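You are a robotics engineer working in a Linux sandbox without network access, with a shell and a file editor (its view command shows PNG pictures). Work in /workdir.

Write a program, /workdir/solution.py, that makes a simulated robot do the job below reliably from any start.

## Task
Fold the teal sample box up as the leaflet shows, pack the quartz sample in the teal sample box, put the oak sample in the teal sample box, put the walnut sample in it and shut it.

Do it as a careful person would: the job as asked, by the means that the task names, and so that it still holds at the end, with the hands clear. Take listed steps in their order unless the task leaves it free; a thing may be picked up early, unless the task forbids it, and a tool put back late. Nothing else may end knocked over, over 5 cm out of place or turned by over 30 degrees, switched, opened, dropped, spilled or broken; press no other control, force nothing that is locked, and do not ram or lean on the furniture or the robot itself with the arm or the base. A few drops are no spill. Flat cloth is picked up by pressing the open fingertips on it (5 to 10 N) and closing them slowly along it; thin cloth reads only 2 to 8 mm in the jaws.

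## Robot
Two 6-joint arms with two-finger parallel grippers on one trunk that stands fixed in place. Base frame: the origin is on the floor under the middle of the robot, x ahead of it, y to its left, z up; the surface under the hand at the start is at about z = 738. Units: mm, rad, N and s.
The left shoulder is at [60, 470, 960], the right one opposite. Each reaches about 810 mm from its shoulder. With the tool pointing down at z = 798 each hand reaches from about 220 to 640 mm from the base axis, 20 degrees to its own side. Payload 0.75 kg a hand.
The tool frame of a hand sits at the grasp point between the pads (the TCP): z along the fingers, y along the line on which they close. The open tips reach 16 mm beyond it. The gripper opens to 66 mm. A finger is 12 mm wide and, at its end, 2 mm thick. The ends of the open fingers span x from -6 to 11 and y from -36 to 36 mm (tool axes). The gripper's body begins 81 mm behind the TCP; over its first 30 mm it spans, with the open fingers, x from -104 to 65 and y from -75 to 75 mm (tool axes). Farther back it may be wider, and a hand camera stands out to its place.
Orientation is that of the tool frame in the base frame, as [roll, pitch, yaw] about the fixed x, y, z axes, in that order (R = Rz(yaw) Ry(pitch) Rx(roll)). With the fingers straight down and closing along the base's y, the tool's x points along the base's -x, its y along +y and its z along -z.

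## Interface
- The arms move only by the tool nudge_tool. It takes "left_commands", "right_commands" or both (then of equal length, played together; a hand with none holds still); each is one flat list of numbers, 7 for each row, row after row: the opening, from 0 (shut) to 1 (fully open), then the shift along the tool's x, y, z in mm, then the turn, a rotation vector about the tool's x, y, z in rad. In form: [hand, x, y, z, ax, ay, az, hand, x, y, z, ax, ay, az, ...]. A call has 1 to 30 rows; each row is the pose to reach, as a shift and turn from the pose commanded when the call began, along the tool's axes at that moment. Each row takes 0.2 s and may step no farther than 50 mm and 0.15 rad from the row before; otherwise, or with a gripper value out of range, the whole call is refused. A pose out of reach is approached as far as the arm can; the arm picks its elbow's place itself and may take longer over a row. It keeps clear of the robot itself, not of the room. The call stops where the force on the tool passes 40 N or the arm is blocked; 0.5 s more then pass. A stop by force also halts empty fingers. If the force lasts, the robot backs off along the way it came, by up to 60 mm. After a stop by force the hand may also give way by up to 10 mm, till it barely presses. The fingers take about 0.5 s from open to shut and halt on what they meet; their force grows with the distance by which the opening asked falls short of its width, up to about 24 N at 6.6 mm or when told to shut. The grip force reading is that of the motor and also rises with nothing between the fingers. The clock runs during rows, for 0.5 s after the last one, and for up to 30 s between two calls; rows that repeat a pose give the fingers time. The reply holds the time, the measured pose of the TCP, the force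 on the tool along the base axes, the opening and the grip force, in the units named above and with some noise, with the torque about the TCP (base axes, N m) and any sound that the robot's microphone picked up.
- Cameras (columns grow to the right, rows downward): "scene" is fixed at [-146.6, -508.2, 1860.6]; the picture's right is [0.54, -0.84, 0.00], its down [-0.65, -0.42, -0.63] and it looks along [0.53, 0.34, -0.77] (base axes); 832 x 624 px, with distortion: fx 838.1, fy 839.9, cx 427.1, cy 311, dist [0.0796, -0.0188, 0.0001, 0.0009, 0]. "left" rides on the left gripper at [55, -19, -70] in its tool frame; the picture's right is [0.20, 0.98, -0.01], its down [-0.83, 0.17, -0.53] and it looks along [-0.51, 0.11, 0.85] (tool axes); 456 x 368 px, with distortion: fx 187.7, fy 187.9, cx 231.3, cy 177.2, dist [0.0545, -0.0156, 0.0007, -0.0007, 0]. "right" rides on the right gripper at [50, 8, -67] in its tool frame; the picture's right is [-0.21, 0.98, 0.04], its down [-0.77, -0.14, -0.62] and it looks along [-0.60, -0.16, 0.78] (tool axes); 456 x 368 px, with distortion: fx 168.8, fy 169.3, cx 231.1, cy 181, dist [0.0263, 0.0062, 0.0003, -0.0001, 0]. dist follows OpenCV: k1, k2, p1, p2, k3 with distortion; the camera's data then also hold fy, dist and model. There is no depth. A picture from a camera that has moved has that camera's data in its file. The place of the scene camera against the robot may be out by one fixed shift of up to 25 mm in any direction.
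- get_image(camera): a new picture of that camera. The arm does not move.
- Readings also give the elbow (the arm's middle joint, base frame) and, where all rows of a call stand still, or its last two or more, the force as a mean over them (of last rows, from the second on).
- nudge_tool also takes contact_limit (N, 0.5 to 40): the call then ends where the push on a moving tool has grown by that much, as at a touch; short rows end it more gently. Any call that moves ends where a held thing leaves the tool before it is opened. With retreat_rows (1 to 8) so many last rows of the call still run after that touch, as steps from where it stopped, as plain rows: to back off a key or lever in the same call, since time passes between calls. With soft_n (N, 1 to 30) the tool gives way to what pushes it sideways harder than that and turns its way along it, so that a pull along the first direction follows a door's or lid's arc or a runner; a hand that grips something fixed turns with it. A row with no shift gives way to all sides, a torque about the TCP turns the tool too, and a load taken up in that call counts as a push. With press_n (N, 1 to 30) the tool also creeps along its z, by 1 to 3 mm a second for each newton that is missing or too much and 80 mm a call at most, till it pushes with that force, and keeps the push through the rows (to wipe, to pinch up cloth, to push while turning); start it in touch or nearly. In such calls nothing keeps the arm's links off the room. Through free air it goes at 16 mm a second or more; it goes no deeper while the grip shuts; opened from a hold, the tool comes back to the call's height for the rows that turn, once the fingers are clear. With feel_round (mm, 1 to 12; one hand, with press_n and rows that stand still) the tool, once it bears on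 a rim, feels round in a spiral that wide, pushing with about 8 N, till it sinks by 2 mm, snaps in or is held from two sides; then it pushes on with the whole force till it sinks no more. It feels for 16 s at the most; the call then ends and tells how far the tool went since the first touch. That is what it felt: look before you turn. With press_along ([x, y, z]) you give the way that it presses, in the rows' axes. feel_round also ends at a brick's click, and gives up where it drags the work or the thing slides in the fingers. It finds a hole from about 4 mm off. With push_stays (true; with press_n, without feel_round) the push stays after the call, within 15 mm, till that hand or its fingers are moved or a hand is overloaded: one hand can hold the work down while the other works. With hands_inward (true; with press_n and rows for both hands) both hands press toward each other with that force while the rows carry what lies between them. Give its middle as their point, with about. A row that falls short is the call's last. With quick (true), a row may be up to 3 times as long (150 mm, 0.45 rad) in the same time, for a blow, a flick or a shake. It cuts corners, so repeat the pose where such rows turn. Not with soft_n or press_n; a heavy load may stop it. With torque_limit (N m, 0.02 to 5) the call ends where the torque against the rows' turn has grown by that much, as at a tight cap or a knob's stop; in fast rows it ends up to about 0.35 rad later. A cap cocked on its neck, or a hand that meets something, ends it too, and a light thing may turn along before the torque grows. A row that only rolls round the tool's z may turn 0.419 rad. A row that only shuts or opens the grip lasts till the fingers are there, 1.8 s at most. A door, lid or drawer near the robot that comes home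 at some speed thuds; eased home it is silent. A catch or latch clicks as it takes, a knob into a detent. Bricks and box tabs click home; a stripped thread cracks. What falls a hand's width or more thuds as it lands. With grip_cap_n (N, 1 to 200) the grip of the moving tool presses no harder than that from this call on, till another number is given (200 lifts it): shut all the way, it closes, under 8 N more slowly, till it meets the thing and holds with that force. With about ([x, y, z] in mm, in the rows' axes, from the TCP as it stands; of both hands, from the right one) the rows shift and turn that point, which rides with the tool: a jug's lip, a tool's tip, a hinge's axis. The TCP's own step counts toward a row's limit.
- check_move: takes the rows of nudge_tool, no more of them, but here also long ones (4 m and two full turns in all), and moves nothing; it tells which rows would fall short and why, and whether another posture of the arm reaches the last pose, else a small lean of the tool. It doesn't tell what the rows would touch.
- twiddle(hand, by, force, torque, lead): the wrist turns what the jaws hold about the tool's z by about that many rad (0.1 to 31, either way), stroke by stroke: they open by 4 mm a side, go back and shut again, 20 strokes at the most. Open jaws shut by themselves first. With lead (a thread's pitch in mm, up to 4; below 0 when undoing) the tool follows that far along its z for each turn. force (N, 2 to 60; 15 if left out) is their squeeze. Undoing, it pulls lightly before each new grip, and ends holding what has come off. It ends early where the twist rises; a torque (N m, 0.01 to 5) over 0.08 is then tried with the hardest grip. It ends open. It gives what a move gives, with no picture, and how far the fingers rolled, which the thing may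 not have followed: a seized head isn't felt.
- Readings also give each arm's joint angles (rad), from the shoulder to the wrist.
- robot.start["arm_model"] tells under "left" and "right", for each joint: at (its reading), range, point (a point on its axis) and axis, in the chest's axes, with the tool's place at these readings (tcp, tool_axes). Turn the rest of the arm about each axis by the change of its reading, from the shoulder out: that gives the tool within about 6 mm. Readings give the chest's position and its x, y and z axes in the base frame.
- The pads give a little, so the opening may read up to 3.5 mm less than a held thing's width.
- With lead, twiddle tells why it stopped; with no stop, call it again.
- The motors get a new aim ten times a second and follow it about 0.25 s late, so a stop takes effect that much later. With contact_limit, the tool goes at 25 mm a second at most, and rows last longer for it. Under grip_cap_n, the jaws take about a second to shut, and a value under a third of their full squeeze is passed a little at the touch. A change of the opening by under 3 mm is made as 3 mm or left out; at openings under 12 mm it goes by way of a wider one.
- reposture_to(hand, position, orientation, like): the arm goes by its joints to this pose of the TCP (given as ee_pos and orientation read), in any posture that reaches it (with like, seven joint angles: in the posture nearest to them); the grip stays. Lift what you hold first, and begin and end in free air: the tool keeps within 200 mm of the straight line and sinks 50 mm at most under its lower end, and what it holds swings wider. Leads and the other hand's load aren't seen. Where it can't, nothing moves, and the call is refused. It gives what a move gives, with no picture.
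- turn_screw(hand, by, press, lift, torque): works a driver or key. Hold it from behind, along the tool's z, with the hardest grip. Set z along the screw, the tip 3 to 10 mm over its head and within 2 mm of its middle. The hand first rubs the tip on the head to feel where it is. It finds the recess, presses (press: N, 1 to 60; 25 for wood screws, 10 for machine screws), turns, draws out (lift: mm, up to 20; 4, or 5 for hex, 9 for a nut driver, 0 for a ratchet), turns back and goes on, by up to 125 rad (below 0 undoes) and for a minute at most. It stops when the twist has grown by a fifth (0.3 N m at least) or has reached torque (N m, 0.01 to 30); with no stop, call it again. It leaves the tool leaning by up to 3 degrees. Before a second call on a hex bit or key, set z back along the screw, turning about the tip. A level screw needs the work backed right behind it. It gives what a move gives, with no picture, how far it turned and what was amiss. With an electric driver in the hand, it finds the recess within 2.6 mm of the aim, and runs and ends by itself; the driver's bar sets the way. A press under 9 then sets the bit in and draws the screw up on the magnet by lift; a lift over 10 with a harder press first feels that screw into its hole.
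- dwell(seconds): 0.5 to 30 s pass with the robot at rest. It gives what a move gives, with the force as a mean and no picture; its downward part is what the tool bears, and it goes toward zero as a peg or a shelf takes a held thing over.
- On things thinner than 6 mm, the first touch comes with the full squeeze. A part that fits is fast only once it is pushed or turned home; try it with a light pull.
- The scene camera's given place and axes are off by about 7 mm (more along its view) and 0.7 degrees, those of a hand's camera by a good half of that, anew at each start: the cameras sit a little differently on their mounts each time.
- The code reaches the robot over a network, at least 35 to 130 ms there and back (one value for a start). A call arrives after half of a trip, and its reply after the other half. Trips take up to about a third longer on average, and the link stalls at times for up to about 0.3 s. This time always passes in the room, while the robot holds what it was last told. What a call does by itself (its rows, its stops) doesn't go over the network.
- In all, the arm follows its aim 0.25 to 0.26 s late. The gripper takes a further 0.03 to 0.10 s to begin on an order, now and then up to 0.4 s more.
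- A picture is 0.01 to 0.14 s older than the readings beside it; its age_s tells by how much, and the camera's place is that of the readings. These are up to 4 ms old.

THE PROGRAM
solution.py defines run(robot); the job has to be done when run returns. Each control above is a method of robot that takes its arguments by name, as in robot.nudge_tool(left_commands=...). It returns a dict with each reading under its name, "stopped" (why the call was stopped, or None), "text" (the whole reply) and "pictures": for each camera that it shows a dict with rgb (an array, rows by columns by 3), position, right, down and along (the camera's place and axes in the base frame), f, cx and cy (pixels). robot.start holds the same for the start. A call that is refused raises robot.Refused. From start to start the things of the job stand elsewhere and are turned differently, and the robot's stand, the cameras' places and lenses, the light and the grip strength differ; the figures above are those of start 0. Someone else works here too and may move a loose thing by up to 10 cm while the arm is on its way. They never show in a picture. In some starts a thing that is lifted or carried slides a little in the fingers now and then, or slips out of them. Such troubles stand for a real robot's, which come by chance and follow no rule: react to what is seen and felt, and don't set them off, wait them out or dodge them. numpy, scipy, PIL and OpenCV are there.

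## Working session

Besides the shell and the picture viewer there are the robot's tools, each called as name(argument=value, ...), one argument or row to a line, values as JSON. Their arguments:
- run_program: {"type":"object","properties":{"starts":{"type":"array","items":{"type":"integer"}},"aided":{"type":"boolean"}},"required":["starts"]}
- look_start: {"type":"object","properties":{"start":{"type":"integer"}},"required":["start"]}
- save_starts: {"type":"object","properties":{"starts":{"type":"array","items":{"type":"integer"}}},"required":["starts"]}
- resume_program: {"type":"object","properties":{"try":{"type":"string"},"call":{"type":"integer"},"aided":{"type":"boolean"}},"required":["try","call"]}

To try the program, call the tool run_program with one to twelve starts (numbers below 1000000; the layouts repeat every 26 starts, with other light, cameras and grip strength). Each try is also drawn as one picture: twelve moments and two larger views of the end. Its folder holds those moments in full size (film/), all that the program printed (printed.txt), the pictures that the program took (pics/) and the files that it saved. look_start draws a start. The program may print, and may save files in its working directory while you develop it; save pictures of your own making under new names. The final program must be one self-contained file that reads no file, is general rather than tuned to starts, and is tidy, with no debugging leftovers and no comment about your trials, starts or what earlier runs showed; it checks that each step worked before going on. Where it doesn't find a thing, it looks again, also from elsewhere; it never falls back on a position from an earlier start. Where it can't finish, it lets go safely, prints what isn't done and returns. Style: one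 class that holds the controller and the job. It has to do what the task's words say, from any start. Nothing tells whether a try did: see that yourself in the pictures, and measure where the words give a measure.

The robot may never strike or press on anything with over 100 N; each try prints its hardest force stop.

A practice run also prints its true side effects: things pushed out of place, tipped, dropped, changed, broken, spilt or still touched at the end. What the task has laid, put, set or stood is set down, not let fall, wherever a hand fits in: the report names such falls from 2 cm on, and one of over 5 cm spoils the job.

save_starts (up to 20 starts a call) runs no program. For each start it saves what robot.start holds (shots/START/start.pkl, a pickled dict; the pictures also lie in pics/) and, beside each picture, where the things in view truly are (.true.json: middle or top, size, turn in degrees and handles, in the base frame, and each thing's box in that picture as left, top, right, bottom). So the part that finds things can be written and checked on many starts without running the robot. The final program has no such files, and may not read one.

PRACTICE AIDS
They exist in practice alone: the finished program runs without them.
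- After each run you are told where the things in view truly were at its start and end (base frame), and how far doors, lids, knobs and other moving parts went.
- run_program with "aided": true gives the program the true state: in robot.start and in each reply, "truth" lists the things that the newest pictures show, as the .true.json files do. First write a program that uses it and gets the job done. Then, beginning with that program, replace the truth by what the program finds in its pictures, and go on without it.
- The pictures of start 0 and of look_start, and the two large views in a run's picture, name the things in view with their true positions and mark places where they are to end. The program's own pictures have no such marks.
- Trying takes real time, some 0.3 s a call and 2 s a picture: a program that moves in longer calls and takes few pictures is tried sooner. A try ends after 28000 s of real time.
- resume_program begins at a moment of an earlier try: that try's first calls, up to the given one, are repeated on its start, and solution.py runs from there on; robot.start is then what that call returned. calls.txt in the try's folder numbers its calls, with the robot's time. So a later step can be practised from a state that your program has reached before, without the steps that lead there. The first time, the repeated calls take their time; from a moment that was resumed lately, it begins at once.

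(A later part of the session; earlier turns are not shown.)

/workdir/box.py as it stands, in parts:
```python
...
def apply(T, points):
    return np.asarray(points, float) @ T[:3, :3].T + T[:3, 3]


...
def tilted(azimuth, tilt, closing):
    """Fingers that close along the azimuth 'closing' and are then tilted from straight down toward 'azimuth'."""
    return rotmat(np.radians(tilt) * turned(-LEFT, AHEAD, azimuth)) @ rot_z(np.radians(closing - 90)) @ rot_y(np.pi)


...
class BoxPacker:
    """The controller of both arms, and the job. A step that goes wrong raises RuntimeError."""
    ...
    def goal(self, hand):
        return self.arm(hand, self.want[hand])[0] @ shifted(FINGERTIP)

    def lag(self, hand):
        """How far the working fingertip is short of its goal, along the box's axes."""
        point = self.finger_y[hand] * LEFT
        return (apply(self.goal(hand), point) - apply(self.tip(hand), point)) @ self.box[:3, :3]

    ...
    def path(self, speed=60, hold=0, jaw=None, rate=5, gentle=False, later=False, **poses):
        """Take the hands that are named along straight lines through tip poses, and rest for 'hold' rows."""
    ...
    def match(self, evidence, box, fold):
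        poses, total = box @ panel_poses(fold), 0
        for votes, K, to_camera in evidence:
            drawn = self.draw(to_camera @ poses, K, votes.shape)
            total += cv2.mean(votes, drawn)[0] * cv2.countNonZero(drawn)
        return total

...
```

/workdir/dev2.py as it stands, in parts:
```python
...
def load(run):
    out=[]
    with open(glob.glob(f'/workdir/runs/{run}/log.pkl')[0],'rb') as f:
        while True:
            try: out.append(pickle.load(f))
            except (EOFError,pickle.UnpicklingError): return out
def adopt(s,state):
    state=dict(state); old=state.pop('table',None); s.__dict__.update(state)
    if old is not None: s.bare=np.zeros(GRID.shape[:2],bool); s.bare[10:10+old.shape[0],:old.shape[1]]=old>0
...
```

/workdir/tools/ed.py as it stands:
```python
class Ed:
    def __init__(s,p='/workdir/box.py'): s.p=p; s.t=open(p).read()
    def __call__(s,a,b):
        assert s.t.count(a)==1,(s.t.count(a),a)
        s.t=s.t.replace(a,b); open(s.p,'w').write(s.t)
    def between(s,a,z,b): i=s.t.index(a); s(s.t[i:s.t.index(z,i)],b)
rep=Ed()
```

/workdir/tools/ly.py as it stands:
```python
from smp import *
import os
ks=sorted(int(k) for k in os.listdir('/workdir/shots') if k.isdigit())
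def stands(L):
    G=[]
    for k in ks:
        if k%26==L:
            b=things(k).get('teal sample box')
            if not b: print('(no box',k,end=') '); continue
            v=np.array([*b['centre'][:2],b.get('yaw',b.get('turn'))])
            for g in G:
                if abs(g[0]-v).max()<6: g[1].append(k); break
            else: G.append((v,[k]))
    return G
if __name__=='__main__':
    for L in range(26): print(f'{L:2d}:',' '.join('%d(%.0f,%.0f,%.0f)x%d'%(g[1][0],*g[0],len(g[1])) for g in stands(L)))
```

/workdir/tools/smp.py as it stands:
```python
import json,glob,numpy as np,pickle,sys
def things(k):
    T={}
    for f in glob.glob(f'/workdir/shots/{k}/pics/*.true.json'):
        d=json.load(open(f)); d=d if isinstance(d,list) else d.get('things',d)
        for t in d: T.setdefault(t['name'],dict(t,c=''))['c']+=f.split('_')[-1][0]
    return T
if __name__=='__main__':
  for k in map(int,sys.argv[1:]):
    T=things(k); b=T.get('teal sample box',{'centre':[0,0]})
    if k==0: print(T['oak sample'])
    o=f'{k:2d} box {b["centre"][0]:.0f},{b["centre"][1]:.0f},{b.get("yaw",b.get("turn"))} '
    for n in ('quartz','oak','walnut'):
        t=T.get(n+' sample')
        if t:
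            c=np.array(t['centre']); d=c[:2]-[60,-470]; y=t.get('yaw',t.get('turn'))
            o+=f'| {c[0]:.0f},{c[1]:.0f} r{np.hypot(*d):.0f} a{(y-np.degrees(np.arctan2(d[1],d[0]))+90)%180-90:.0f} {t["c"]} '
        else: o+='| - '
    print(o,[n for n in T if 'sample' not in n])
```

View /workdir/pics/a.png

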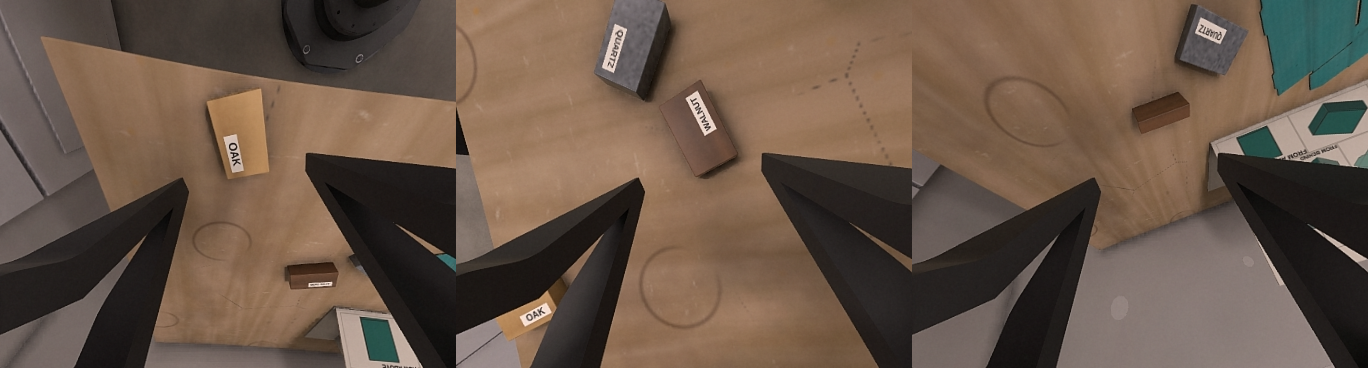

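```bash
cd /workdir/tools && cat > gs.py <<'EOF'
# gs.py run-prefixes: true offset of each sample grasp, and the lag just before closing
from m2 import *
import os
out=[]
for pre in sys.argv[1:]:
  for d in sorted(glob.glob(f'/workdir/runs/{pre}_*')):
    if not os.path.exists(d+'/log.pkl'): continue
    s=BoxPacker(Fake); E=[e for e in load(os.path.basename(d))[1:] if e['kind']=='move']; o=''
    for a,b in zip(E,E[1:]):
        if a['state']['jaw']['right']==66 and b['state']['jaw']['right']==0:
            s.last=a['last']; adopt(s,a['state']); T=s.tip('right')
            if T[2,3]>s.box[2,3]+20: continue
            ts=[t for t in s.last.get('truth',[]) if t['name'].endswith(' sample')]
            if not ts: continue
            t=min(ts,key=lambda t:norm(t['centre']-T[:3,3])); c=apply(inv(T)@s.gauge,t['centre']); lag=(T-s.goal('right'))[:3,3]
            ya=(np.degrees(np.arctan2(T[1,1],T[0,1]))-t['yaw'])%180-90
            if norm(c)<30: o+=' (t%.0f s%.0f y%.0f|%.0f %.0f)'%(np.degrees(np.arccos(-T[2,2])),ya,c[1],lag@T[:3,1],lag[2])
    print(d[14:].replace('start',''),o.replace('-0','0'))
EOF
python3 gs.py 086 087 095 099
```

```text
086_17  (t0 s0 y2|-1 0) (t0 s1 y1|1 -1) (t1 s1 y-2|1 -2) (t0 s1 y-2|2 -1) (t1 s0 y1|-1 -1) (t30 s0 y4|-3 -4) (t1 s0 y5|-2 -1)
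086_21  (t0 s0 y2|0 -2) (t0 s0 y2|-1 -2) (t1 s1 y1|-1 -3) (t0 s0 y-1|1 0) (t0 s1 y2|-1 0) (t0 s1 y-2|2 0)
086_23  (t0 s-1 y3|0 -2) (t30 s1 y1|-1 -1) (t21 s-1 y-2|1 -1) (t0 s1 y-5|3 -1) (t0 s1 y2|0 -1) (t0 s0 y0|1 -1)
086_3  (t0 s0 y1|1 0) (t0 s-1 y1|0 -1) (t11 s-1 y1|-1 0) (t0 s0 y0|0 0)
086_32  (t0 s2 y1|1 0) (t1 s1 y-1|2 -3) (t31 s-20 y1|3 1) (t0 s0 y2|-1 -1) (t0 s2 y-1|1 -1) (t0 s4 y2|0 -1)
086_4  (t0 s1 y2|-2 -1) (t19 s0 y0|0 -2) (t39 s-18 y0|0 -1) (t0 s1 y1|-1 0) (t1 s0 y0|1 -1) (t0 s0 y0|0 0) (t0 s0 y0|1 -1)
087_15  (t0 s1 y-1|1 -1) (t0 s1 y1|0 -1) (t0 s0 y0|0 0) (t1 s2 y0|1 -1)
087_20  (t0 s1 y-2|2 -2) (t0 s1 y-1|2 -3) (t39 s19 y-1|0 0) (t0 s1 y0|-1 1) (t1 s-1 y-2|2 -2) (t1 s-2 y0|2 -2)
087_22  (t0 s1 y-2|1 -1) (t0 s0 y4|-1 0) (t0 s1 y1|0 0) (t0 s-1 y4|-3 0) (t0 s0 y3|0 -1)
087_24  (t0 s1 y2|-1 -1) (t0 s0 y1|0 -2) (t0 s0 y-3|2 0) (t0 s0 y2|-1 0) (t1 s1 y3|-2 -3)
087_25  (t0 s0 y1|-1 -1) (t0 s1 y4|-1 -1) (t0 s0 y3|-1 -1) (t0 s0 y2|0 -2) (t1 s0 y2|-1 -1) (t0 s0 y0|0 0)
087_44  (t0 s1 y1|-1 -1) (t1 s0 y2|-2 -2) (t0 s1 y5|-2 -1) (t0 s0 y5|-1 -1) (t0 s0 y4|-1 -2)
095_100  (t0 s1 y4|-2 -2) (t1 s1 y3|0 -1) (t1 s-1 y4|-1 -1) (t1 s0 y2|0 -2) (t1 s1 y-1|1 0) (t1 s0 y2|0 -4)
095_217  (t1 s2 y1|0 -1)
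095_225  (t1 s1 y-3|2 -1) (t0 s-1 y1|0 0) (t38 s18 y0|0 1) (t0 s-1 y2|0 -1) (t0 s1 y1|0 -1) (t0 s0 y2|-1 -3)
095_246  (t1 s2 y-1|1 0) (t1 s1 y-2|2 -2) (t41 s-2 y1|1 0) (t2 s0 y3|-1 -1) (t0 s1 y3|-1 -1) (t13 s1 y-1|2 -2)
099_217  (t1 s1 y3|-2 -2) (t10 s1 y3|-1 -2) (t19 s1 y3|-1 -3) (t12 s1 y1|-1 -4) (t12 s0 y0|0 -1) (t0 s0 y0|0 -2)
099_271  (t1 s1 y5|-5 -4) (t1 s0 y2|-2 -2) (t1 s-1 y0|-1 -4) (t19 s0 y1|-1 -2) (t1 s0 y0|0 -1) (t0 s1 y0|0 0) (t1 s-3 y-2|1 -1)
099_50  (t1 s1 y4|-3 -2) (t31 s-20 y2|5 6)
099_52  (t1 s2 y2|-2 -1) (t1 s0 y1|-1 -4) (t0 s1 y0|0 -1) (t9 s0 y2|-1 -3)
```

```bash
cd /workdir/tools && cat > e.py <<'EOF'
from ed import rep
rep('''        for tilt, skew, flip in itertools.product(tilts, (0, 18, -18) if most > 20 else (0,), (0, 180)):
            R = T[:3, :3] @ tilted(flip + skew, tilt, flip + skew + 90)
''','''        for tilt, flip in itertools.product(tilts, (0, 180)):
            R = T[:3, :3] @ tilted(flip, tilt, flip + 90)
''')
rep("abs(tilt) + 2 * abs(skew) + 4","abs(tilt) + 4")
rep('''        for height, slack in ((7, 4), (0, 7)):''','''        for height in (7, 0):''')
rep("if self.lag('right')[2] < -slack:","if self.lag('right')[2] < -4:")
EOF
python3 e.py; cat > ly2.py <<'EOF'
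from ly import *
import re
ran={}
for d in os.listdir('/workdir/runs'):
    m=re.match(r'(\d+)_start(\d+)',d)
    if m and int(m[1]) in (84,85,86,87,88,95)+tuple(range(99,999)): ran[int(m[2])]=m[1]
o=[]
for L in range(26):
    for v,ks in stands(L):
        if not any(k in ran for k in ks): o.append('%d(L%d %.0f,%.0f,%.0f)x%d'%(ks[0],L,*v,len(ks)))
print(len(o),' '.join(o)); print(sorted(ran))
EOF
python3 ly2.py
```

```text
35 0(L0 460,-36,7)x6 1(L1 433,4,10)x3 209(L1 425,104,10)x1 261(L1 371,150,10)x1 28(L2 376,113,48)x2 288(L2 382,13,48)x1 211(L3 401,602,39)x3 212(L4 467,13,14)x2 290(L4 514,-40,14)x1 239(L5 438,102,-6)x3 214(L6 418,-47,-6)x2 266(L6 368,3,-6)x2 241(L7 505,-35,-1)x1 35(L9 336,-99,-9)x2 244(L10 354,-29,-8)x2 296(L10 454,-30,-8)x1 11(L11 417,-75,7)x2 245(L11 414,24,7)x1 38(L12 497,108,21)x2 247(L13 353,167,14)x1 222(L14 393,253,4)x2 16(L16 502,-64,7)x1 224(L16 494,36,7)x2 250(L16 426,281,7)x1 18(L18 385,243,8)x3 70(L18 448,-4,8)x3 19(L19 288,-67,15)x2 227(L19 267,132,15)x2 253(L19 343,-111,15)x1 202(L20 380,5,16)x1 280(L20 429,-46,16)x1 47(L21 448,64,-1)x1 73(L21 501,18,-1)x3 49(L23 448,38,11)x4 207(L25 439,56,-18)x4
[2, 3, 4, 5, 7, 8, 9, 10, 12, 13, 14, 15, 17, 20, 21, 22, 23, 24, 25, 32, 44, 50, 52, 100, 101, 102, 103, 104, 105, 217, 225, 246, 271]
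```

run_program(
  starts=[50,211,227,28,222,250,247,261,38,288,18,253],
  aided=true,
)

```text
start 50: the program ran to its end; ended at 1642 s after 971 calls; force stops 0; side effects: none; picture: runs/100_start50/film.png
truly, at the start (base frame, mm): teal sample box middle [470.0, 239.0, 732.0], turned 32.0 degrees; quartz sample middle [536.0, -40.0, 741.0], turned -118.0 degrees; teal sample box inside top [469.0, 240.0, 734.0], turned 32.0 degrees; oak sample middle [379.0, -46.0, 741.0], turned -31.0 degrees; walnut sample middle [598.0, -129.0, 741.0], turned 114.0 degrees; teal sample box left side middle [370.0, 176.0, 732.0], turned to 0.0 degrees (shut 90.0, open 0.0); teal sample box left back ear middle [306.0, 279.0, 732.0], turned to 0.0 degrees (shut 90.0, open 0.0); teal sample box back wall middle [404.0, 342.0, 732.0], turned to -0.0 degrees (shut 90.0, open 0.0); teal sample box left front ear middle [436.0, 73.0, 732.0], turned to -0.0 degrees (shut 90.0, open 0.0); teal sample box front wall middle [535.0, 135.0, 732.0], turned to -0.0 degrees (shut 90.0, open 0.0); teal sample box left lid wing middle [249.0, 387.0, 732.0], turned to 0.0 degrees (shut 90.0, open 0.0); teal sample box wall top middle [550.0, 111.0, 732.0], turned to -0.0 degrees (shut 90.0, open 0.0); teal sample box right side middle [569.0, 301.0, 732.0], turned to 0.0 degrees (shut 90.0, open 0.0); teal sample box lid middle [342.0, 441.0, 732.0], turned to 0.0 degrees (shut 90.0, open 0.0); teal sample box inner wall middle [565.0, 87.0, 732.0], turned to 0.0 degrees (shut 90.0, open 0.0); teal sample box right back ear middle [503.0, 404.0, 732.0], turned to 0.0 degrees (shut 90.0, open 0.0)
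truly, at the end (base frame, mm): teal sample box middle [422.0, -108.0, 732.0], turned -2.0 degrees; teal sample box wall top middle [419.0, -202.0, 783.0], turned to 86.0 degrees (shut 90.0, open 0.0); teal sample box lid flap middle [419.0, -193.0, 764.0], turned to 87.6 degrees (shut 90.0, open 0.0); teal sample box front wall middle [419.0, -205.0, 758.0], turned to 89.5 degrees (shut 90.0, open 0.0); teal sample box inner wall middle [419.0, -198.0, 758.0], turned to 93.2 degrees (shut 90.0, open 0.0); teal sample box left lid wing middle [335.0, -102.0, 764.0], turned to 90.3 degrees (shut 90.0, open 0.0); teal sample box left side middle [331.0, -105.0, 758.0], turned to 91.4 degrees (shut 90.0, open 0.0); teal sample box lid middle [422.0, -101.0, 784.0], turned to 92.0 degrees (shut 90.0, open 0.0); teal sample box right side middle [513.0, -111.0, 758.0], turned to 90.9 degrees (shut 90.0, open 0.0); teal sample box back wall middle [426.0, -10.0, 758.0], turned to 87.5 degrees (shut 90.0, open 0.0)
truly, parts that move: teal sample box left side turns from 90 (shut) to 0 (open) degrees: 0 at the start, 0 to 154.3 on the way, 91.4 at the end; teal sample box left back ear turns from 90 (shut) to 0 (open) degrees: 0 at the start, -55.9 to 172 on the way, 89.9 at the end; teal sample box back wall turns from 90 (shut) to 0 (open) degrees: -0 at the start, -2.7 to 90.5 on the way, 87.5 at the end; teal sample box left front ear turns from 90 (shut) to 0 (open) degrees: -0 at the start, -55.9 to 170.3 on the way, 89.6 at the end; teal sample box front wall turns from 90 (shut) to 0 (open) degrees: -0 at the start, -0 to 90.7 on the way, 89.5 at the end; teal sample box left lid wing turns from 90 (shut) to 0 (open) degrees: 0 at the start, 0 to 170.9 on the way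, 90.3 at the end; teal sample box wall top turns from 90 (shut) to 0 (open) degrees: -0 at the start, -0 to 97.5 on the way, 86 at the end; teal sample box right side turns from 90 (shut) to 0 (open) degrees: 0 at the start, 0 to 156.2 on the way, 90.9 at the end

start 211: the program ran to its end; ended at 65 s after 44 calls; force stops 0; side effects: none; picture: runs/100_start211/film.png
truly, at the start (base frame, mm): teal sample box middle [401.0, 602.0, 740.0], turned 39.0 degrees; quartz sample middle [670.0, 270.0, 748.0], turned -120.0 degrees; teal sample box inside top [400.0, 603.0, 741.0], turned 39.0 degrees; oak sample middle [559.0, 392.0, 748.0], turned -116.0 degrees; walnut sample middle [540.0, 60.0, 748.0], turned 64.0 degrees; teal sample box left front ear middle [388.0, 433.0, 740.0], turned to -0.0 degrees (shut 90.0, open 0.0); teal sample box left side middle [310.0, 528.0, 740.0], turned to 0.0 degrees (shut 90.0, open 0.0); teal sample box front wall middle [478.0, 507.0, 740.0], turned to -0.0 degrees (shut 90.0, open 0.0); teal sample box wall top middle [497.0, 485.0, 740.0], turned to -0.0 degrees (shut 90.0, open 0.0); teal sample box inner wall middle [515.0, 463.0, 740.0], turned to 0.0 degrees (shut 90.0, open 0.0); teal sample box left back ear middle [233.0, 622.0, 740.0], turned to 0.0 degrees (shut 90.0, open 0.0)
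truly, at the end (base frame, mm): teal sample box middle [401.0, 602.0, 740.0], turned 39.0 degrees; quartz sample middle [670.0, 270.0, 748.0], turned -120.0 degrees; teal sample box inside top [400.0, 603.0, 741.0], turned 39.0 degrees; oak sample middle [559.0, 392.0, 748.0], turned -116.0 degrees; walnut sample middle [540.0, 60.0, 748.0], turned 64.0 degrees; teal sample box right lid wing middle [330.0, 858.0, 740.0], turned to 0.0 degrees (shut 90.0, open 0.0); teal sample box lid middle [249.0, 787.0, 740.0], turned to 0.0 degrees (shut 90.0, open 0.0); teal sample box lid flap middle [178.0, 874.0, 740.0], turned to 0.0 degrees (shut 90.0, open 0.0); teal sample box right back ear middle [414.0, 770.0, 740.0], turned to 0.0 degrees (shut 90.0, open 0.0); teal sample box back wall middle [323.0, 697.0, 740.0], turned to -0.0 degrees (shut 90.0, open 0.0); teal sample box left lid wing middle [164.0, 722.0, 740.0], turned to 0.0 degrees (shut 90.0, open 0.0); teal sample box left back ear middle [233.0, 622.0, 740.0], turned to 0.0 degrees (shut 90.0, open 0.0); teal sample box right side middle [491.0, 676.0, 740.0], turned to 0.0 degrees (shut 90.0, open 0.0); teal sample box left side middle [310.0, 528.0, 740.0], turned to 0.0 degrees (shut 90.0, open 0.0); leaflet middle [637.0, 718.0, 871.0], turned -53.0 degrees
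truly, parts that move: teal sample box left front ear turns from 90 (shut) to 0 (open) degrees: -0 at the start, -0 to -0 on the way, -0 at the end; teal sample box left side turns from 90 (shut) to 0 (open) degrees: 0 at the start, 0 to 0 on the way, 0 at the end; teal sample box front wall turns from 90 (shut) to 0 (open) degrees: -0 at the start, -0 to -0 on the way, -0 at the end; teal sample box wall top turns from 90 (shut) to 0 (open) degrees: -0 at the start, -0 to -0 on the way, -0 at the end; teal sample box inner wall turns from 90 (shut) to 0 (open) degrees: 0 at the start, 0 to 0 on the way, 0 at the end; teal sample box left back ear turns from 90 (shut) to 0 (open) degrees: 0 at the start, 0 to 0 on the way, 0 at the end; teal sample box right back ear turns from 90 (shut) to 0 (open) degrees: 0 at the start, 0 to 0 on the way, 0 at the end; teal sample box back wall turns from 90 (shut) to 0 (open) degrees: -0 at the start, -0 to -0 on the way, -0 at the end

start 227: the program ran to its end; ended at 1410 s after 842 calls; force stops 3, the hardest at 55 N; side effects: none; picture: runs/100_start227/film.png
truly, at the start (base frame, mm): teal sample box middle [267.0, 132.0, 732.0], turned 15.0 degrees; quartz sample middle [559.0, -14.0, 741.0], turned -159.0 degrees; teal sample box inside top [267.0, 134.0, 734.0], turned 15.0 degrees; oak sample middle [224.0, -131.0, 741.0], turned 161.0 degrees; walnut sample middle [453.0, -244.0, 741.0], turned 27.0 degrees; teal sample box inner wall middle [313.0, -42.0, 732.0], turned to 0.0 degrees (shut 90.0, open 0.0); teal sample box right side middle [380.0, 162.0, 732.0], turned to 0.0 degrees (shut 90.0, open 0.0); teal sample box wall top middle [306.0, -14.0, 732.0], turned to -0.0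 degrees (shut 90.0, open 0.0); teal sample box right back ear middle [349.0, 279.0, 732.0], turned to 0.0 degrees (shut 90.0, open 0.0); teal sample box front wall middle [298.0, 14.0, 732.0], turned to -0.0 degrees (shut 90.0, open 0.0); teal sample box right front ear middle [411.0, 43.0, 732.0], turned to -0.0 degrees (shut 90.0, open 0.0); teal sample box back wall middle [236.0, 250.0, 732.0], turned to -0.0 degrees (shut 90.0, open 0.0); teal sample box left front ear middle [185.0, -16.0, 732.0], turned to -0.0 degrees (shut 90.0, open 0.0); teal sample box right lid wing middle [309.0, 394.0, 732.0], turned to 0.0 degrees (shut 90.0, open 0.0); teal sample box lid middle [206.0, 363.0, 732.0], turned to 0.0 degrees (shut 90.0, open 0.0); teal sample box left side middle [154.0, 102.0, 732.0], turned to 0.0 degrees (shut 90.0, open 0.0)
truly, at the end (base frame, mm): teal sample box inside top [414.0, -99.0, 734.0], turned -1.0 degrees; teal sample box wall top middle [413.0, -194.0, 783.0], turned to 88.3 degrees (shut 90.0, open 0.0); teal sample box front wall middle [413.0, -198.0, 758.0], turned to 89.4 degrees (shut 90.0, open 0.0); teal sample box lid flap middle [413.0, -186.0, 762.0], turned to 87.2 degrees (shut 90.0, open 0.0); teal sample box inner wall middle [413.0, -190.0, 758.0], turned to 90.9 degrees (shut 90.0, open 0.0); teal sample box left lid wing middle [327.0, -96.0, 763.0], turned to 91.0 degrees (shut 90.0, open 0.0); teal sample box left side middle [323.0, -100.0, 758.0], turned to 91.4 degrees (shut 90.0, open 0.0); teal sample box lid middle [414.0, -94.0, 783.0], turned to 92.5 degrees (shut 90.0, open 0.0); teal sample box right side middle [505.0, -102.0, 758.0], turned to 90.7 degrees (shut 90.0, open 0.0); teal sample box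 back wall middle [415.0, -3.0, 758.0], turned to 87.5 degrees (shut 90.0, open 0.0)
truly, parts that move: teal sample box inner wall turns from 90 (shut) to 0 (open) degrees: 0 at the start, -0.4 to 111.7 on the way, 90.9 at the end; teal sample box right side turns from 90 (shut) to 0 (open) degrees: 0 at the start, 0 to 157.3 on the way, 90.7 at the end; teal sample box wall top turns from 90 (shut) to 0 (open) degrees: -0 at the start, -0 to 97.8 on the way, 88.3 at the end; teal sample box right back ear turns from 90 (shut) to 0 (open) degrees: 0 at the start, -66.3 to 172 on the way, 89.5 at the end; teal sample box front wall turns from 90 (shut) to 0 (open) degrees: -0 at the start, -0 to 90.5 on the way, 89.4 at the end; teal sample box right front ear turns from 90 (shut) to 0 (open) degrees: -0 at the start, -61.5 to 167 on the way, 89.6 at the end; teal sample box back wall turns from 90 (shut) to 0 (open) degrees: -0 at the start, -5.5 to 90.6 on the way, 87.5 at the end; teal sample box left front ear turns from 90 (shut) to 0 (open) degrees: -0 at the start, -57.3 to 168.1 on the way, 89.6 at the end

start 28: the program ran to its end; ended at 1265 s after 769 calls; force stops 0; side effects: none; picture: runs/100_start28/film.png
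truly, at the start (base frame, mm): teal sample box middle [376.0, 113.0, 737.0], turned 48.0 degrees; quartz sample middle [546.0, -92.0, 746.0], turned 38.0 degrees; teal sample box inside top [375.0, 114.0, 739.0], turned 48.0 degrees; oak sample middle [433.0, -152.0, 746.0], turned 63.0 degrees; walnut sample middle [598.0, -167.0, 746.0], turned -18.0 degrees; teal sample box right side middle [454.0, 201.0, 737.0], turned to 0.0 degrees (shut 90.0, open 0.0); teal sample box back wall middle [285.0, 194.0, 737.0], turned to -0.0 degrees (shut 90.0, open 0.0); teal sample box right back ear middle [363.0, 281.0, 737.0], turned to 0.0 degrees (shut 90.0, open 0.0); teal sample box front wall middle [467.0, 32.0, 737.0], turned to -0.0 degrees (shut 90.0, open 0.0); teal sample box right front ear middle [545.0, 119.0, 737.0], turned to -0.0 degrees (shut 90.0, open 0.0); teal sample box left side middle [298.0, 26.0, 737.0], turned to 0.0 degrees (shut 90.0, open 0.0); teal sample box wall top middle [489.0, 13.0, 737.0], turned to -0.0 degrees (shut 90.0, open 0.0); teal sample box left back ear middle [207.0, 107.0, 737.0], turned to 0.0 degrees (shut 90.0, open 0.0); teal sample box inner wall middle [510.0, -6.0, 737.0], turned to -0.0 degrees (shut 90.0, open 0.0); teal sample box left front ear middle [390.0, -56.0, 737.0], turned to -0.0 degrees (shut 90.0, open 0.0); teal sample box lid middle [197.0, 272.0, 737.0], turned to -0.0 degrees (shut 90.0, open 0.0)
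truly, at the end (base frame, mm): teal sample box inside top [431.0, -97.0, 739.0], turned 0.0 degrees; teal sample box wall top middle [432.0, -192.0, 788.0], turned to 90.0 degrees (shut 90.0, open 0.0); teal sample box front wall middle [432.0, -195.0, 763.0], turned to 89.4 degrees (shut 90.0, open 0.0); teal sample box lid flap middle [432.0, -184.0, 767.0], turned to 87.1 degrees (shut 90.0, open 0.0); teal sample box inner wall middle [432.0, -188.0, 763.0], turned to 89.2 degrees (shut 90.0, open 0.0); teal sample box left lid wing middle [344.0, -95.0, 768.0], turned to 90.0 degrees (shut 90.0, open 0.0); teal sample box left side middle [341.0, -99.0, 763.0], turned to 91.4 degrees (shut 90.0, open 0.0); teal sample box lid middle [431.0, -91.0, 788.0], turned to 92.6 degrees (shut 90.0, open 0.0); teal sample box right side middle [523.0, -98.0, 763.0], turned to 90.6 degrees (shut 90.0, open 0.0); teal sample box back wall middle [431.0, -1.0, 763.0], turned to 87.5 degrees (shut 90.0, open 0.0)
truly, parts that move: teal sample box right side turns from 90 (shut) to 0 (open) degrees: 0 at the start, 0 to 157.5 on the way, 90.6 at the end; teal sample box back wall turns from 90 (shut) to 0 (open) degrees: -0 at the start, -9.3 to 90.5 on the way, 87.5 at the end; teal sample box right back ear turns from 90 (shut) to 0 (open) degrees: 0 at the start, -66.8 to 172 on the way, 89.5 at the end; teal sample box front wall turns from 90 (shut) to 0 (open) degrees: -0 at the start, -0 to 90.7 on the way, 89.4 at the end; teal sample box right front ear turns from 90 (shut) to 0 (open) degrees: -0 at the start, -62.2 to 171.9 on the way, 89.6 at the end; teal sample box left side turns from 90 (shut) to 0 (open) degrees: 0 at the start, 0 to 157.9 on the way, 91.4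 at the end; teal sample box wall top turns from 90 (shut) to 0 (open) degrees: -0 at the start, -0 to 97.9 on the way, 90 at the end; teal sample box left back ear turns from 90 (shut) to 0 (open) degrees: 0 at the start, -68.2 to 168.6 on the way, 89.5 at the end

start 222: the program ran to its end; ended at 1346 s after 790 calls; force stops 0; side effects: none; picture: runs/100_start222/film.png
truly, at the start (base frame, mm): teal sample box middle [393.0, 253.0, 732.0], turned 4.0 degrees; quartz sample middle [279.0, -172.0, 741.0], turned 3.0 degrees; teal sample box inside top [393.0, 255.0, 734.0], turned 4.0 degrees; oak sample middle [454.0, -170.0, 741.0], turned -169.0 degrees; walnut sample middle [361.0, -44.0, 741.0], turned 21.0 degrees; teal sample box inner wall middle [406.0, 74.0, 732.0], turned to 0.0 degrees (shut 90.0, open 0.0); teal sample box wall top middle [404.0, 102.0, 732.0], turned to -0.0 degrees (shut 90.0, open 0.0); teal sample box back wall middle [385.0, 375.0, 732.0], turned to -0.0 degrees (shut 90.0, open 0.0); teal sample box left front ear middle [286.0, 122.0, 732.0], turned to -0.0 degrees (shut 90.0, open 0.0); teal sample box front wall middle [402.0, 131.0, 732.0], turned to -0.0 degrees (shut 90.0, open 0.0); teal sample box left side middle [277.0, 245.0, 732.0], turned to 0.0 degrees (shut 90.0, open 0.0); teal sample box right side middle [510.0, 261.0, 732.0], turned to 0.0 degrees (shut 90.0, open 0.0); teal sample box left back ear middle [268.0, 366.0, 732.0], turned to 0.0 degrees (shut 90.0, open 0.0); teal sample box right back ear middle [501.0, 383.0, 732.0], turned to 0.0 degrees (shut 90.0, open 0.0); teal sample box right front ear middle [519.0, 139.0, 732.0], turned to -0.0 degrees (shut 90.0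, open 0.0); teal sample box lid middle [376.0, 492.0, 732.0], turned to 0.0 degrees (shut 90.0, open 0.0)
truly, at the end (base frame, mm): teal sample box middle [426.0, -108.0, 732.0], turned -2.0 degrees; teal sample box wall top middle [424.0, -201.0, 783.0], turned to 93.7 degrees (shut 90.0, open 0.0); teal sample box front wall middle [424.0, -205.0, 758.0], turned to 89.5 degrees (shut 90.0, open 0.0); teal sample box lid flap middle [424.0, -193.0, 762.0], turned to 87.2 degrees (shut 90.0, open 0.0); teal sample box inner wall middle [424.0, -197.0, 758.0], turned to 85.5 degrees (shut 90.0, open 0.0); teal sample box left lid wing middle [339.0, -102.0, 763.0], turned to 89.6 degrees (shut 90.0, open 0.0); teal sample box left side middle [335.0, -105.0, 758.0], turned to 91.2 degrees (shut 90.0, open 0.0); teal sample box lid middle [427.0, -101.0, 783.0], turned to 92.4 degrees (shut 90.0, open 0.0); teal sample box right side middle [518.0, -110.0, 758.0], turned to 89.7 degrees (shut 90.0, open 0.0); teal sample box back wall middle [429.0, -10.0, 758.0], turned to 87.5 degrees (shut 90.0, open 0.0)
truly, parts that move: teal sample box inner wall turns from 90 (shut) to 0 (open) degrees: 0 at the start, -0.3 to 112.5 on the way, 85.5 at the end; teal sample box wall top turns from 90 (shut) to 0 (open) degrees: -0 at the start, -0 to 97.7 on the way, 93.7 at the end; teal sample box back wall turns from 90 (shut) to 0 (open) degrees: -0 at the start, -3.2 to 90.5 on the way, 87.5 at the end; teal sample box left front ear turns from 90 (shut) to 0 (open) degrees: -0 at the start, -69.1 to 164.5 on the way, 89.6 at the end; teal sample box front wall turns from 90 (shut) to 0 (open) degrees: -0 at the start, -0 to 90.5 on the way, 89.5 at the end; teal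 sample box left side turns from 90 (shut) to 0 (open) degrees: 0 at the start, 0 to 158.1 on the way, 91.2 at the end; teal sample box right side turns from 90 (shut) to 0 (open) degrees: 0 at the start, 0 to 157.3 on the way, 89.7 at the end; teal sample box left back ear turns from 90 (shut) to 0 (open) degrees: 0 at the start, -69 to 168.7 on the way, 89.5 at the end

start 250: the program ran to its end; ended at 1378 s after 826 calls; force stops 0; side effects: none; picture: runs/100_start250/film.png
truly, at the start (base frame, mm): teal sample box middle [426.0, 281.0, 732.0], turned 7.0 degrees; quartz sample middle [464.0, -142.0, 740.0], turned 2.0 degrees; teal sample box inside top [426.0, 283.0, 733.0], turned 7.0 degrees; oak sample middle [519.0, 18.0, 740.0], turned -125.0 degrees; walnut sample middle [389.0, 0.0, 740.0], turned 20.0 degrees; teal sample box back wall middle [411.0, 403.0, 732.0], turned to -0.0 degrees (shut 90.0, open 0.0); teal sample box left side middle [310.0, 266.0, 732.0], turned to 0.0 degrees (shut 90.0, open 0.0); teal sample box left back ear middle [295.0, 387.0, 732.0], turned to 0.0 degrees (shut 90.0, open 0.0); teal sample box right side middle [543.0, 296.0, 732.0], turned to 0.0 degrees (shut 90.0, open 0.0); teal sample box right back ear middle [527.0, 417.0, 732.0], turned to 0.0 degrees (shut 90.0, open 0.0); teal sample box front wall middle [442.0, 160.0, 732.0], turned to -0.0 degrees (shut 90.0, open 0.0); teal sample box left front ear middle [326.0, 145.0, 732.0], turned to -0.0 degrees (shut 90.0, open 0.0); teal sample box lid middle [396.0, 519.0, 732.0], turned to 0.0 degrees (shut 90.0, open 0.0); teal sample box wall top middle [446.0, 131.0, 732.0], turned to -0.0 degrees (shut 90.0, open 0.0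); teal sample box left lid wing middle [289.0, 508.0, 732.0], turned to 0.0 degrees (shut 90.0, open 0.0); teal sample box right front ear middle [558.0, 175.0, 732.0], turned to -0.0 degrees (shut 90.0, open 0.0)
truly, at the end (base frame, mm): teal sample box inside top [423.0, -100.0, 733.0], turned 0.0 degrees; teal sample box wall top middle [423.0, -195.0, 783.0], turned to 84.7 degrees (shut 90.0, open 0.0); teal sample box front wall middle [423.0, -199.0, 758.0], turned to 89.5 degrees (shut 90.0, open 0.0); teal sample box inner wall middle [423.0, -192.0, 759.0], turned to 94.4 degrees (shut 90.0, open 0.0); teal sample box lid flap middle [423.0, -187.0, 760.0], turned to 86.8 degrees (shut 90.0, open 0.0); teal sample box left side middle [332.0, -102.0, 758.0], turned to 91.4 degrees (shut 90.0, open 0.0); teal sample box left lid wing middle [336.0, -99.0, 762.0], turned to 90.1 degrees (shut 90.0, open 0.0); teal sample box lid middle [423.0, -95.0, 782.0], turned to 92.9 degrees (shut 90.0, open 0.0); teal sample box right side middle [514.0, -101.0, 758.0], turned to 90.5 degrees (shut 90.0, open 0.0); teal sample box back wall middle [422.0, -4.0, 758.0], turned to 87.6 degrees (shut 90.0, open 0.0)
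truly, parts that move: teal sample box back wall turns from 90 (shut) to 0 (open) degrees: -0 at the start, -2.6 to 90.6 on the way, 87.6 at the end; teal sample box left side turns from 90 (shut) to 0 (open) degrees: 0 at the start, 0 to 158.5 on the way, 91.4 at the end; teal sample box left back ear turns from 90 (shut) to 0 (open) degrees: 0 at the start, -70 to 172 on the way, 90.1 at the end; teal sample box right side turns from 90 (shut) to 0 (open) degrees: 0 at the start, 0 to 155.8 on the way, 90.5 at the end; teal sample box right back ear turns from 90 (shut) to 0 (open) degrees: 0 at the start, -59 to 172 on the way, 89.5 at the end; teal sample box front wall turns from 90 (shut) to 0 (open) degrees: -0 at the start, -0 to 90.5 on the way, 89.5 at the end; teal sample box left front ear turns from 90 (shut) to 0 (open) degrees: -0 at the start, -70 to 166.5 on the way, 89.6 at the end; teal sample box lid turns from 90 (shut) to 0 (open) degrees: 0 at the start, -1.5 to 92.9 on the way, 92.9 at the end

start 247: the program ran to its end; ended at 1477 s after 922 calls; force stops 0; side effects: none; picture: runs/100_start247/film.png
truly, at the start (base frame, mm): teal sample box middle [353.0, 167.0, 736.0], turned 14.0 degrees; quartz sample middle [338.0, -103.0, 744.0], turned -15.0 degrees; teal sample box inside top [353.0, 169.0, 737.0], turned 14.0 degrees; oak sample middle [456.0, -177.0, 744.0], turned -158.0 degrees; walnut sample middle [364.0, -256.0, 744.0], turned -69.0 degrees; teal sample box right side middle [467.0, 195.0, 736.0], turned to 0.0 degrees (shut 90.0, open 0.0); teal sample box inner wall middle [396.0, -7.0, 736.0], turned to -0.0 degrees (shut 90.0, open 0.0); teal sample box front wall middle [383.0, 48.0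, 736.0], turned to -0.0 degrees (shut 90.0, open 0.0); teal sample box back wall middle [324.0, 286.0, 736.0], turned to -0.0 degrees (shut 90.0, open 0.0); teal sample box wall top middle [389.0, 20.0, 736.0], turned to -0.0 degrees (shut 90.0, open 0.0); teal sample box left side middle [240.0, 139.0, 736.0], turned to 0.0 degrees (shut 90.0, open 0.0); teal sample box right front ear middle [496.0, 76.0, 736.0], turned to -0.0 degrees (shut 90.0, open 0.0); teal sample box right back ear middle [438.0, 313.0, 736.0], turned to 0.0 degrees (shut 90.0, open 0.0); teal sample box left front ear middle [269.0, 20.0, 736.0], turned to -0.0 degrees (shut 90.0, open 0.0); teal sample box left back ear middle [211.0, 257.0, 736.0], turned to 0.0 degrees (shut 90.0, open 0.0); teal sample box lid middle [296.0, 399.0, 736.0], turned to 0.0 degrees (shut 90.0, open 0.0)
truly, at the end (base frame, mm): teal sample box inside top [421.0, -98.0, 737.0], turned 1.0 degrees; teal sample box wall top middle [422.0, -193.0, 787.0], turned to 85.2 degrees (shut 90.0, open 0.0); teal sample box front wall middle [423.0, -196.0, 762.0], turned to 89.5 degrees (shut 90.0, open 0.0); teal sample box lid flap middle [422.0, -185.0, 764.0], turned to 86.9 degrees (shut 90.0, open 0.0); teal sample box inner wall middle [422.0, -189.0, 762.0], turned to 94.0 degrees (shut 90.0, open 0.0); teal sample box left side middle [330.0, -101.0, 762.0], turned to 91.4 degrees (shut 90.0, open 0.0); teal sample box left lid wing middle [334.0, -98.0, 766.0], turned to 90.4 degrees (shut 90.0, open 0.0); teal sample box lid middle [420.0, -92.0, 786.0], turned to 92.8 degrees (shut 90.0, open 0.0); teal sample box right side middle [512.0, -98.0, 762.0], turned to 90.6 degrees (shut 90.0, open 0.0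); teal sample box back wall middle [419.0, -2.0, 762.0], turned to 87.6 degrees (shut 90.0, open 0.0)
truly, parts that move: teal sample box right side turns from 90 (shut) to 0 (open) degrees: 0 at the start, 0 to 156.8 on the way, 90.6 at the end; teal sample box inner wall turns from 90 (shut) to 0 (open) degrees: -0 at the start, -0.3 to 111.7 on the way, 94 at the end; teal sample box front wall turns from 90 (shut) to 0 (open) degrees: -0 at the start, -0 to 90.5 on the way, 89.5 at the end; teal sample box back wall turns from 90 (shut) to 0 (open) degrees: -0 at the start, -3.4 to 90.6 on the way, 87.6 at the end; teal sample box wall top turns from 90 (shut) to 0 (open) degrees: -0 at the start, -0 to 97.8 on the way, 85.2 at the end; teal sample box left side turns from 90 (shut) to 0 (open) degrees: 0 at the start, 0 to 156.1 on the way, 91.4 at the end; teal sample box right front ear turns from 90 (shut) to 0 (open) degrees: -0 at the start, -60.5 to 168.4 on the way, 89.6 at the end; teal sample box right back ear turns from 90 (shut) to 0 (open) degrees: 0 at the start, -64.4 to 172 on the way, 89.5 at the end

start 261: the program ran to its end; ended at 1371 s after 786 calls; force stops 1, the hardest at 40 N; side effects: none; picture: runs/100_start261/film.png
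truly, at the start (base frame, mm): teal sample box middle [371.0, 150.0, 734.0], turned 10.0 degrees; quartz sample middle [291.0, -139.0, 742.0], turned 177.0 degrees; teal sample box inside top [371.0, 151.0, 735.0], turned 10.0 degrees; oak sample middle [428.0, -243.0, 742.0], turned 115.0 degrees; walnut sample middle [307.0, -274.0, 742.0], turned -111.0 degrees; teal sample box left side middle [255.0, 129.0, 734.0], turned to 0.0 degrees (shut 90.0, open 0.0); teal sample box front wall middle [392.0, 29.0, 734.0], turned to -0.0 degrees (shut 90.0, open 0.0); teal sample box back wall middle [349.0, 270.0, 734.0], turned to -0.0 degrees (shut 90.0, open 0.0); teal sample box left front ear middle [277.0, 9.0, 734.0], turned to -0.0 degrees (shut 90.0, open 0.0); teal sample box wall top middle [397.0, 1.0, 734.0], turned to -0.0 degrees (shut 90.0, open 0.0); teal sample box left back ear middle [234.0, 249.0, 734.0], turned to 0.0 degrees (shut 90.0, open 0.0); teal sample box right side middle [486.0, 170.0, 734.0], turned to 0.0 degrees (shut 90.0, open 0.0); teal sample box inner wall middle [402.0, -27.0, 734.0], turned to 0.0 degrees (shut 90.0, open 0.0); teal sample box right front ear middle [507.0, 50.0, 734.0], turned to -0.0 degrees (shut 90.0, open 0.0); teal sample box right back ear middle [465.0, 290.0, 734.0], turned to 0.0 degrees (shut 90.0, open 0.0); teal sample box lid middle [329.0, 385.0, 734.0], turned to 0.0 degrees (shut 90.0, open 0.0)
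truly, at the end (base frame, mm): teal sample box middle [424.0, -107.0, 734.0], turned 0.0 degrees; teal sample box inside top [424.0, -105.0, 735.0], turned 0.0 degrees; teal sample box wall top middle [424.0, -201.0, 785.0], turned to 86.7 degrees (shut 90.0, open 0.0); teal sample box front wall middle [423.0, -204.0, 759.0], turned to 89.5 degrees (shut 90.0, open 0.0); teal sample box lid flap middle [424.0, -192.0, 764.0], turned to 87.4 degrees (shut 90.0, open 0.0); teal sample box inner wall middle [424.0, -197.0, 760.0], turned to 92.5 degrees (shut 90.0, open 0.0); teal sample box left lid wing middle [337.0, -103.0, 765.0], turned to 90.3 degrees (shut 90.0, open 0.0); teal sample box left side middle [333.0, -107.0, 759.0], turned to 91.4 degrees (shut 90.0, open 0.0); teal sample box lid middle [424.0, -100.0, 785.0], turned to 92.3 degrees (shut 90.0, open 0.0); teal sample box right side middle [515.0, -107.0, 759.0], turned to 90.4 degrees (shut 90.0, open 0.0); teal sample box back wall middle [424.0, -9.0, 759.0], turned to 87.5 degrees (shut 90.0, open 0.0)
truly, parts that move: teal sample box left side turns from 90 (shut) to 0 (open) degrees: 0 at the start, 0 to 153.1 on the way, 91.4 at the end; teal sample box front wall turns from 90 (shut) to 0 (open) degrees: -0 at the start, -0 to 90.6 on the way, 89.5 at the end; teal sample box back wall turns from 90 (shut) to 0 (open) degrees: -0 at the start, -4.5 to 90.6 on the way, 87.5 at the end; teal sample box left front ear turns from 90 (shut) to 0 (open) degrees: -0 at the start, -52.1 to 164.3 on the way, 89.6 at the end; teal sample box wall top turns from 90 (shut) to 0 (open) degrees: -0 at the start, -0 to 97.3 on the way, 86.7 at the end; teal sample box left back ear turns from 90 (shut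) to 0 (open) degrees: 0 at the start, -52 to 172 on the way, 90.4 at the end; teal sample box right side turns from 90 (shut) to 0 (open) degrees: 0 at the start, 0 to 157.4 on the way, 90.4 at the end; teal sample box inner wall turns from 90 (shut) to 0 (open) degrees: 0 at the start, -0.1 to 111.8 on the way, 92.5 at the end

start 38: the program ran to its end; ended at 1566 s after 926 calls; force stops 0; side effects: none; picture: runs/100_start38/film.png
truly, at the start (base frame, mm): teal sample box middle [497.0, 108.0, 733.0], turned 21.0 degrees; quartz sample middle [366.0, -155.0, 742.0], turned -157.0 degrees; teal sample box inside top [496.0, 110.0, 735.0], turned 21.0 degrees; oak sample middle [358.0, -296.0, 742.0], turned 79.0 degrees; walnut sample middle [514.0, -223.0, 742.0], turned -31.0 degrees; teal sample box left back ear middle [344.0, 180.0, 733.0], turned to 0.0 degrees (shut 90.0, open 0.0); teal sample box left side middle [387.0, 66.0, 733.0], turned to 0.0 degrees (shut 90.0, open 0.0); teal sample box back wall middle [453.0, 222.0, 733.0], turned to -0.0 degrees (shut 90.0, open 0.0); teal sample box left lid wing middle [309.0, 296.0, 733.0], turned to 0.0 degrees (shut 90.0, open 0.0); teal sample box left front ear middle [431.0, -48.0, 733.0], turned to -0.0 degrees (shut 90.0, open 0.0); teal sample box lid middle [411.0, 331.0, 733.0], turned to 0.0 degrees (shut 90.0, open 0.0); teal sample box front wall middle [541.0, -6.0, 733.0], turned to -0.0 degrees (shut 90.0, open 0.0); teal sample box right back ear middle [562.0, 264.0, 733.0], turned to 0.0 degrees (shut 90.0, open 0.0); teal sample box wall top middle [551.0, -33.0, 733.0], turned to -0.0 degrees (shut 90.0, open 0.0); teal sample box right side middle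 [606.0, 150.0, 733.0], turned to 0.0 degrees (shut 90.0, open 0.0); teal sample box inner wall middle [561.0, -60.0, 733.0], turned to 0.0 degrees (shut 90.0, open 0.0)
truly, at the end (base frame, mm): teal sample box inside top [421.0, -101.0, 735.0], turned -2.0 degrees; teal sample box wall top middle [419.0, -196.0, 784.0], turned to 93.5 degrees (shut 90.0, open 0.0); teal sample box front wall middle [419.0, -199.0, 759.0], turned to 89.5 degrees (shut 90.0, open 0.0); teal sample box lid flap middle [419.0, -188.0, 763.0], turned to 87.1 degrees (shut 90.0, open 0.0); teal sample box inner wall middle [419.0, -192.0, 759.0], turned to 85.7 degrees (shut 90.0, open 0.0); teal sample box left lid wing middle [335.0, -97.0, 764.0], turned to 90.4 degrees (shut 90.0, open 0.0); teal sample box left side middle [331.0, -100.0, 759.0], turned to 91.4 degrees (shut 90.0, open 0.0); teal sample box lid middle [422.0, -95.0, 784.0], turned to 92.6 degrees (shut 90.0, open 0.0); teal sample box left back ear middle [362.0, -7.0, 758.0], turned to 89.5 degrees (shut 90.0, open 0.0); teal sample box right side middle [513.0, -105.0, 759.0], turned to 90.4 degrees (shut 90.0, open 0.0); teal sample box back wall middle [424.0, -5.0, 759.0], turned to 87.5 degrees (shut 90.0, open 0.0)
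truly, parts that move: teal sample box left back ear turns from 90 (shut) to 0 (open) degrees: 0 at the start, -68.4 to 167.3 on the way, 89.5 at the end; teal sample box left side turns from 90 (shut) to 0 (open) degrees: 0 at the start, 0 to 158 on the way, 91.4 at the end; teal sample box back wall turns from 90 (shut) to 0 (open) degrees: -0 at the start, -4.1 to 90.5 on the way, 87.5 at the end; teal sample box left lid wing turns from 90 (shut) to 0 (open) degrees: 0 at the start, 0 to 172 on the way, 90.4 at the end; teal sample box left front ear turns from 90 (shut) to 0 (open) degrees: -0 at the start, -68.4 to 167.3 on the way, 89.6 at the end; teal sample box lid turns from 90 (shut) to 0 (open) degrees: 0 at the start, -1.6 to 92.6 on the way, 92.6 at the end; teal sample box front wall turns from 90 (shut) to 0 (open) degrees: -0 at the start, -0 to 90.5 on the way, 89.5 at the end; teal sample box right back ear turns from 90 (shut) to 0 (open) degrees: 0 at the start, -69.2 to 172 on the way, 89.5 at the end

start 288: the program ran to its end; ended at 1299 s after 768 calls; force stops 0; side effects: none; picture: runs/100_start288/film.png
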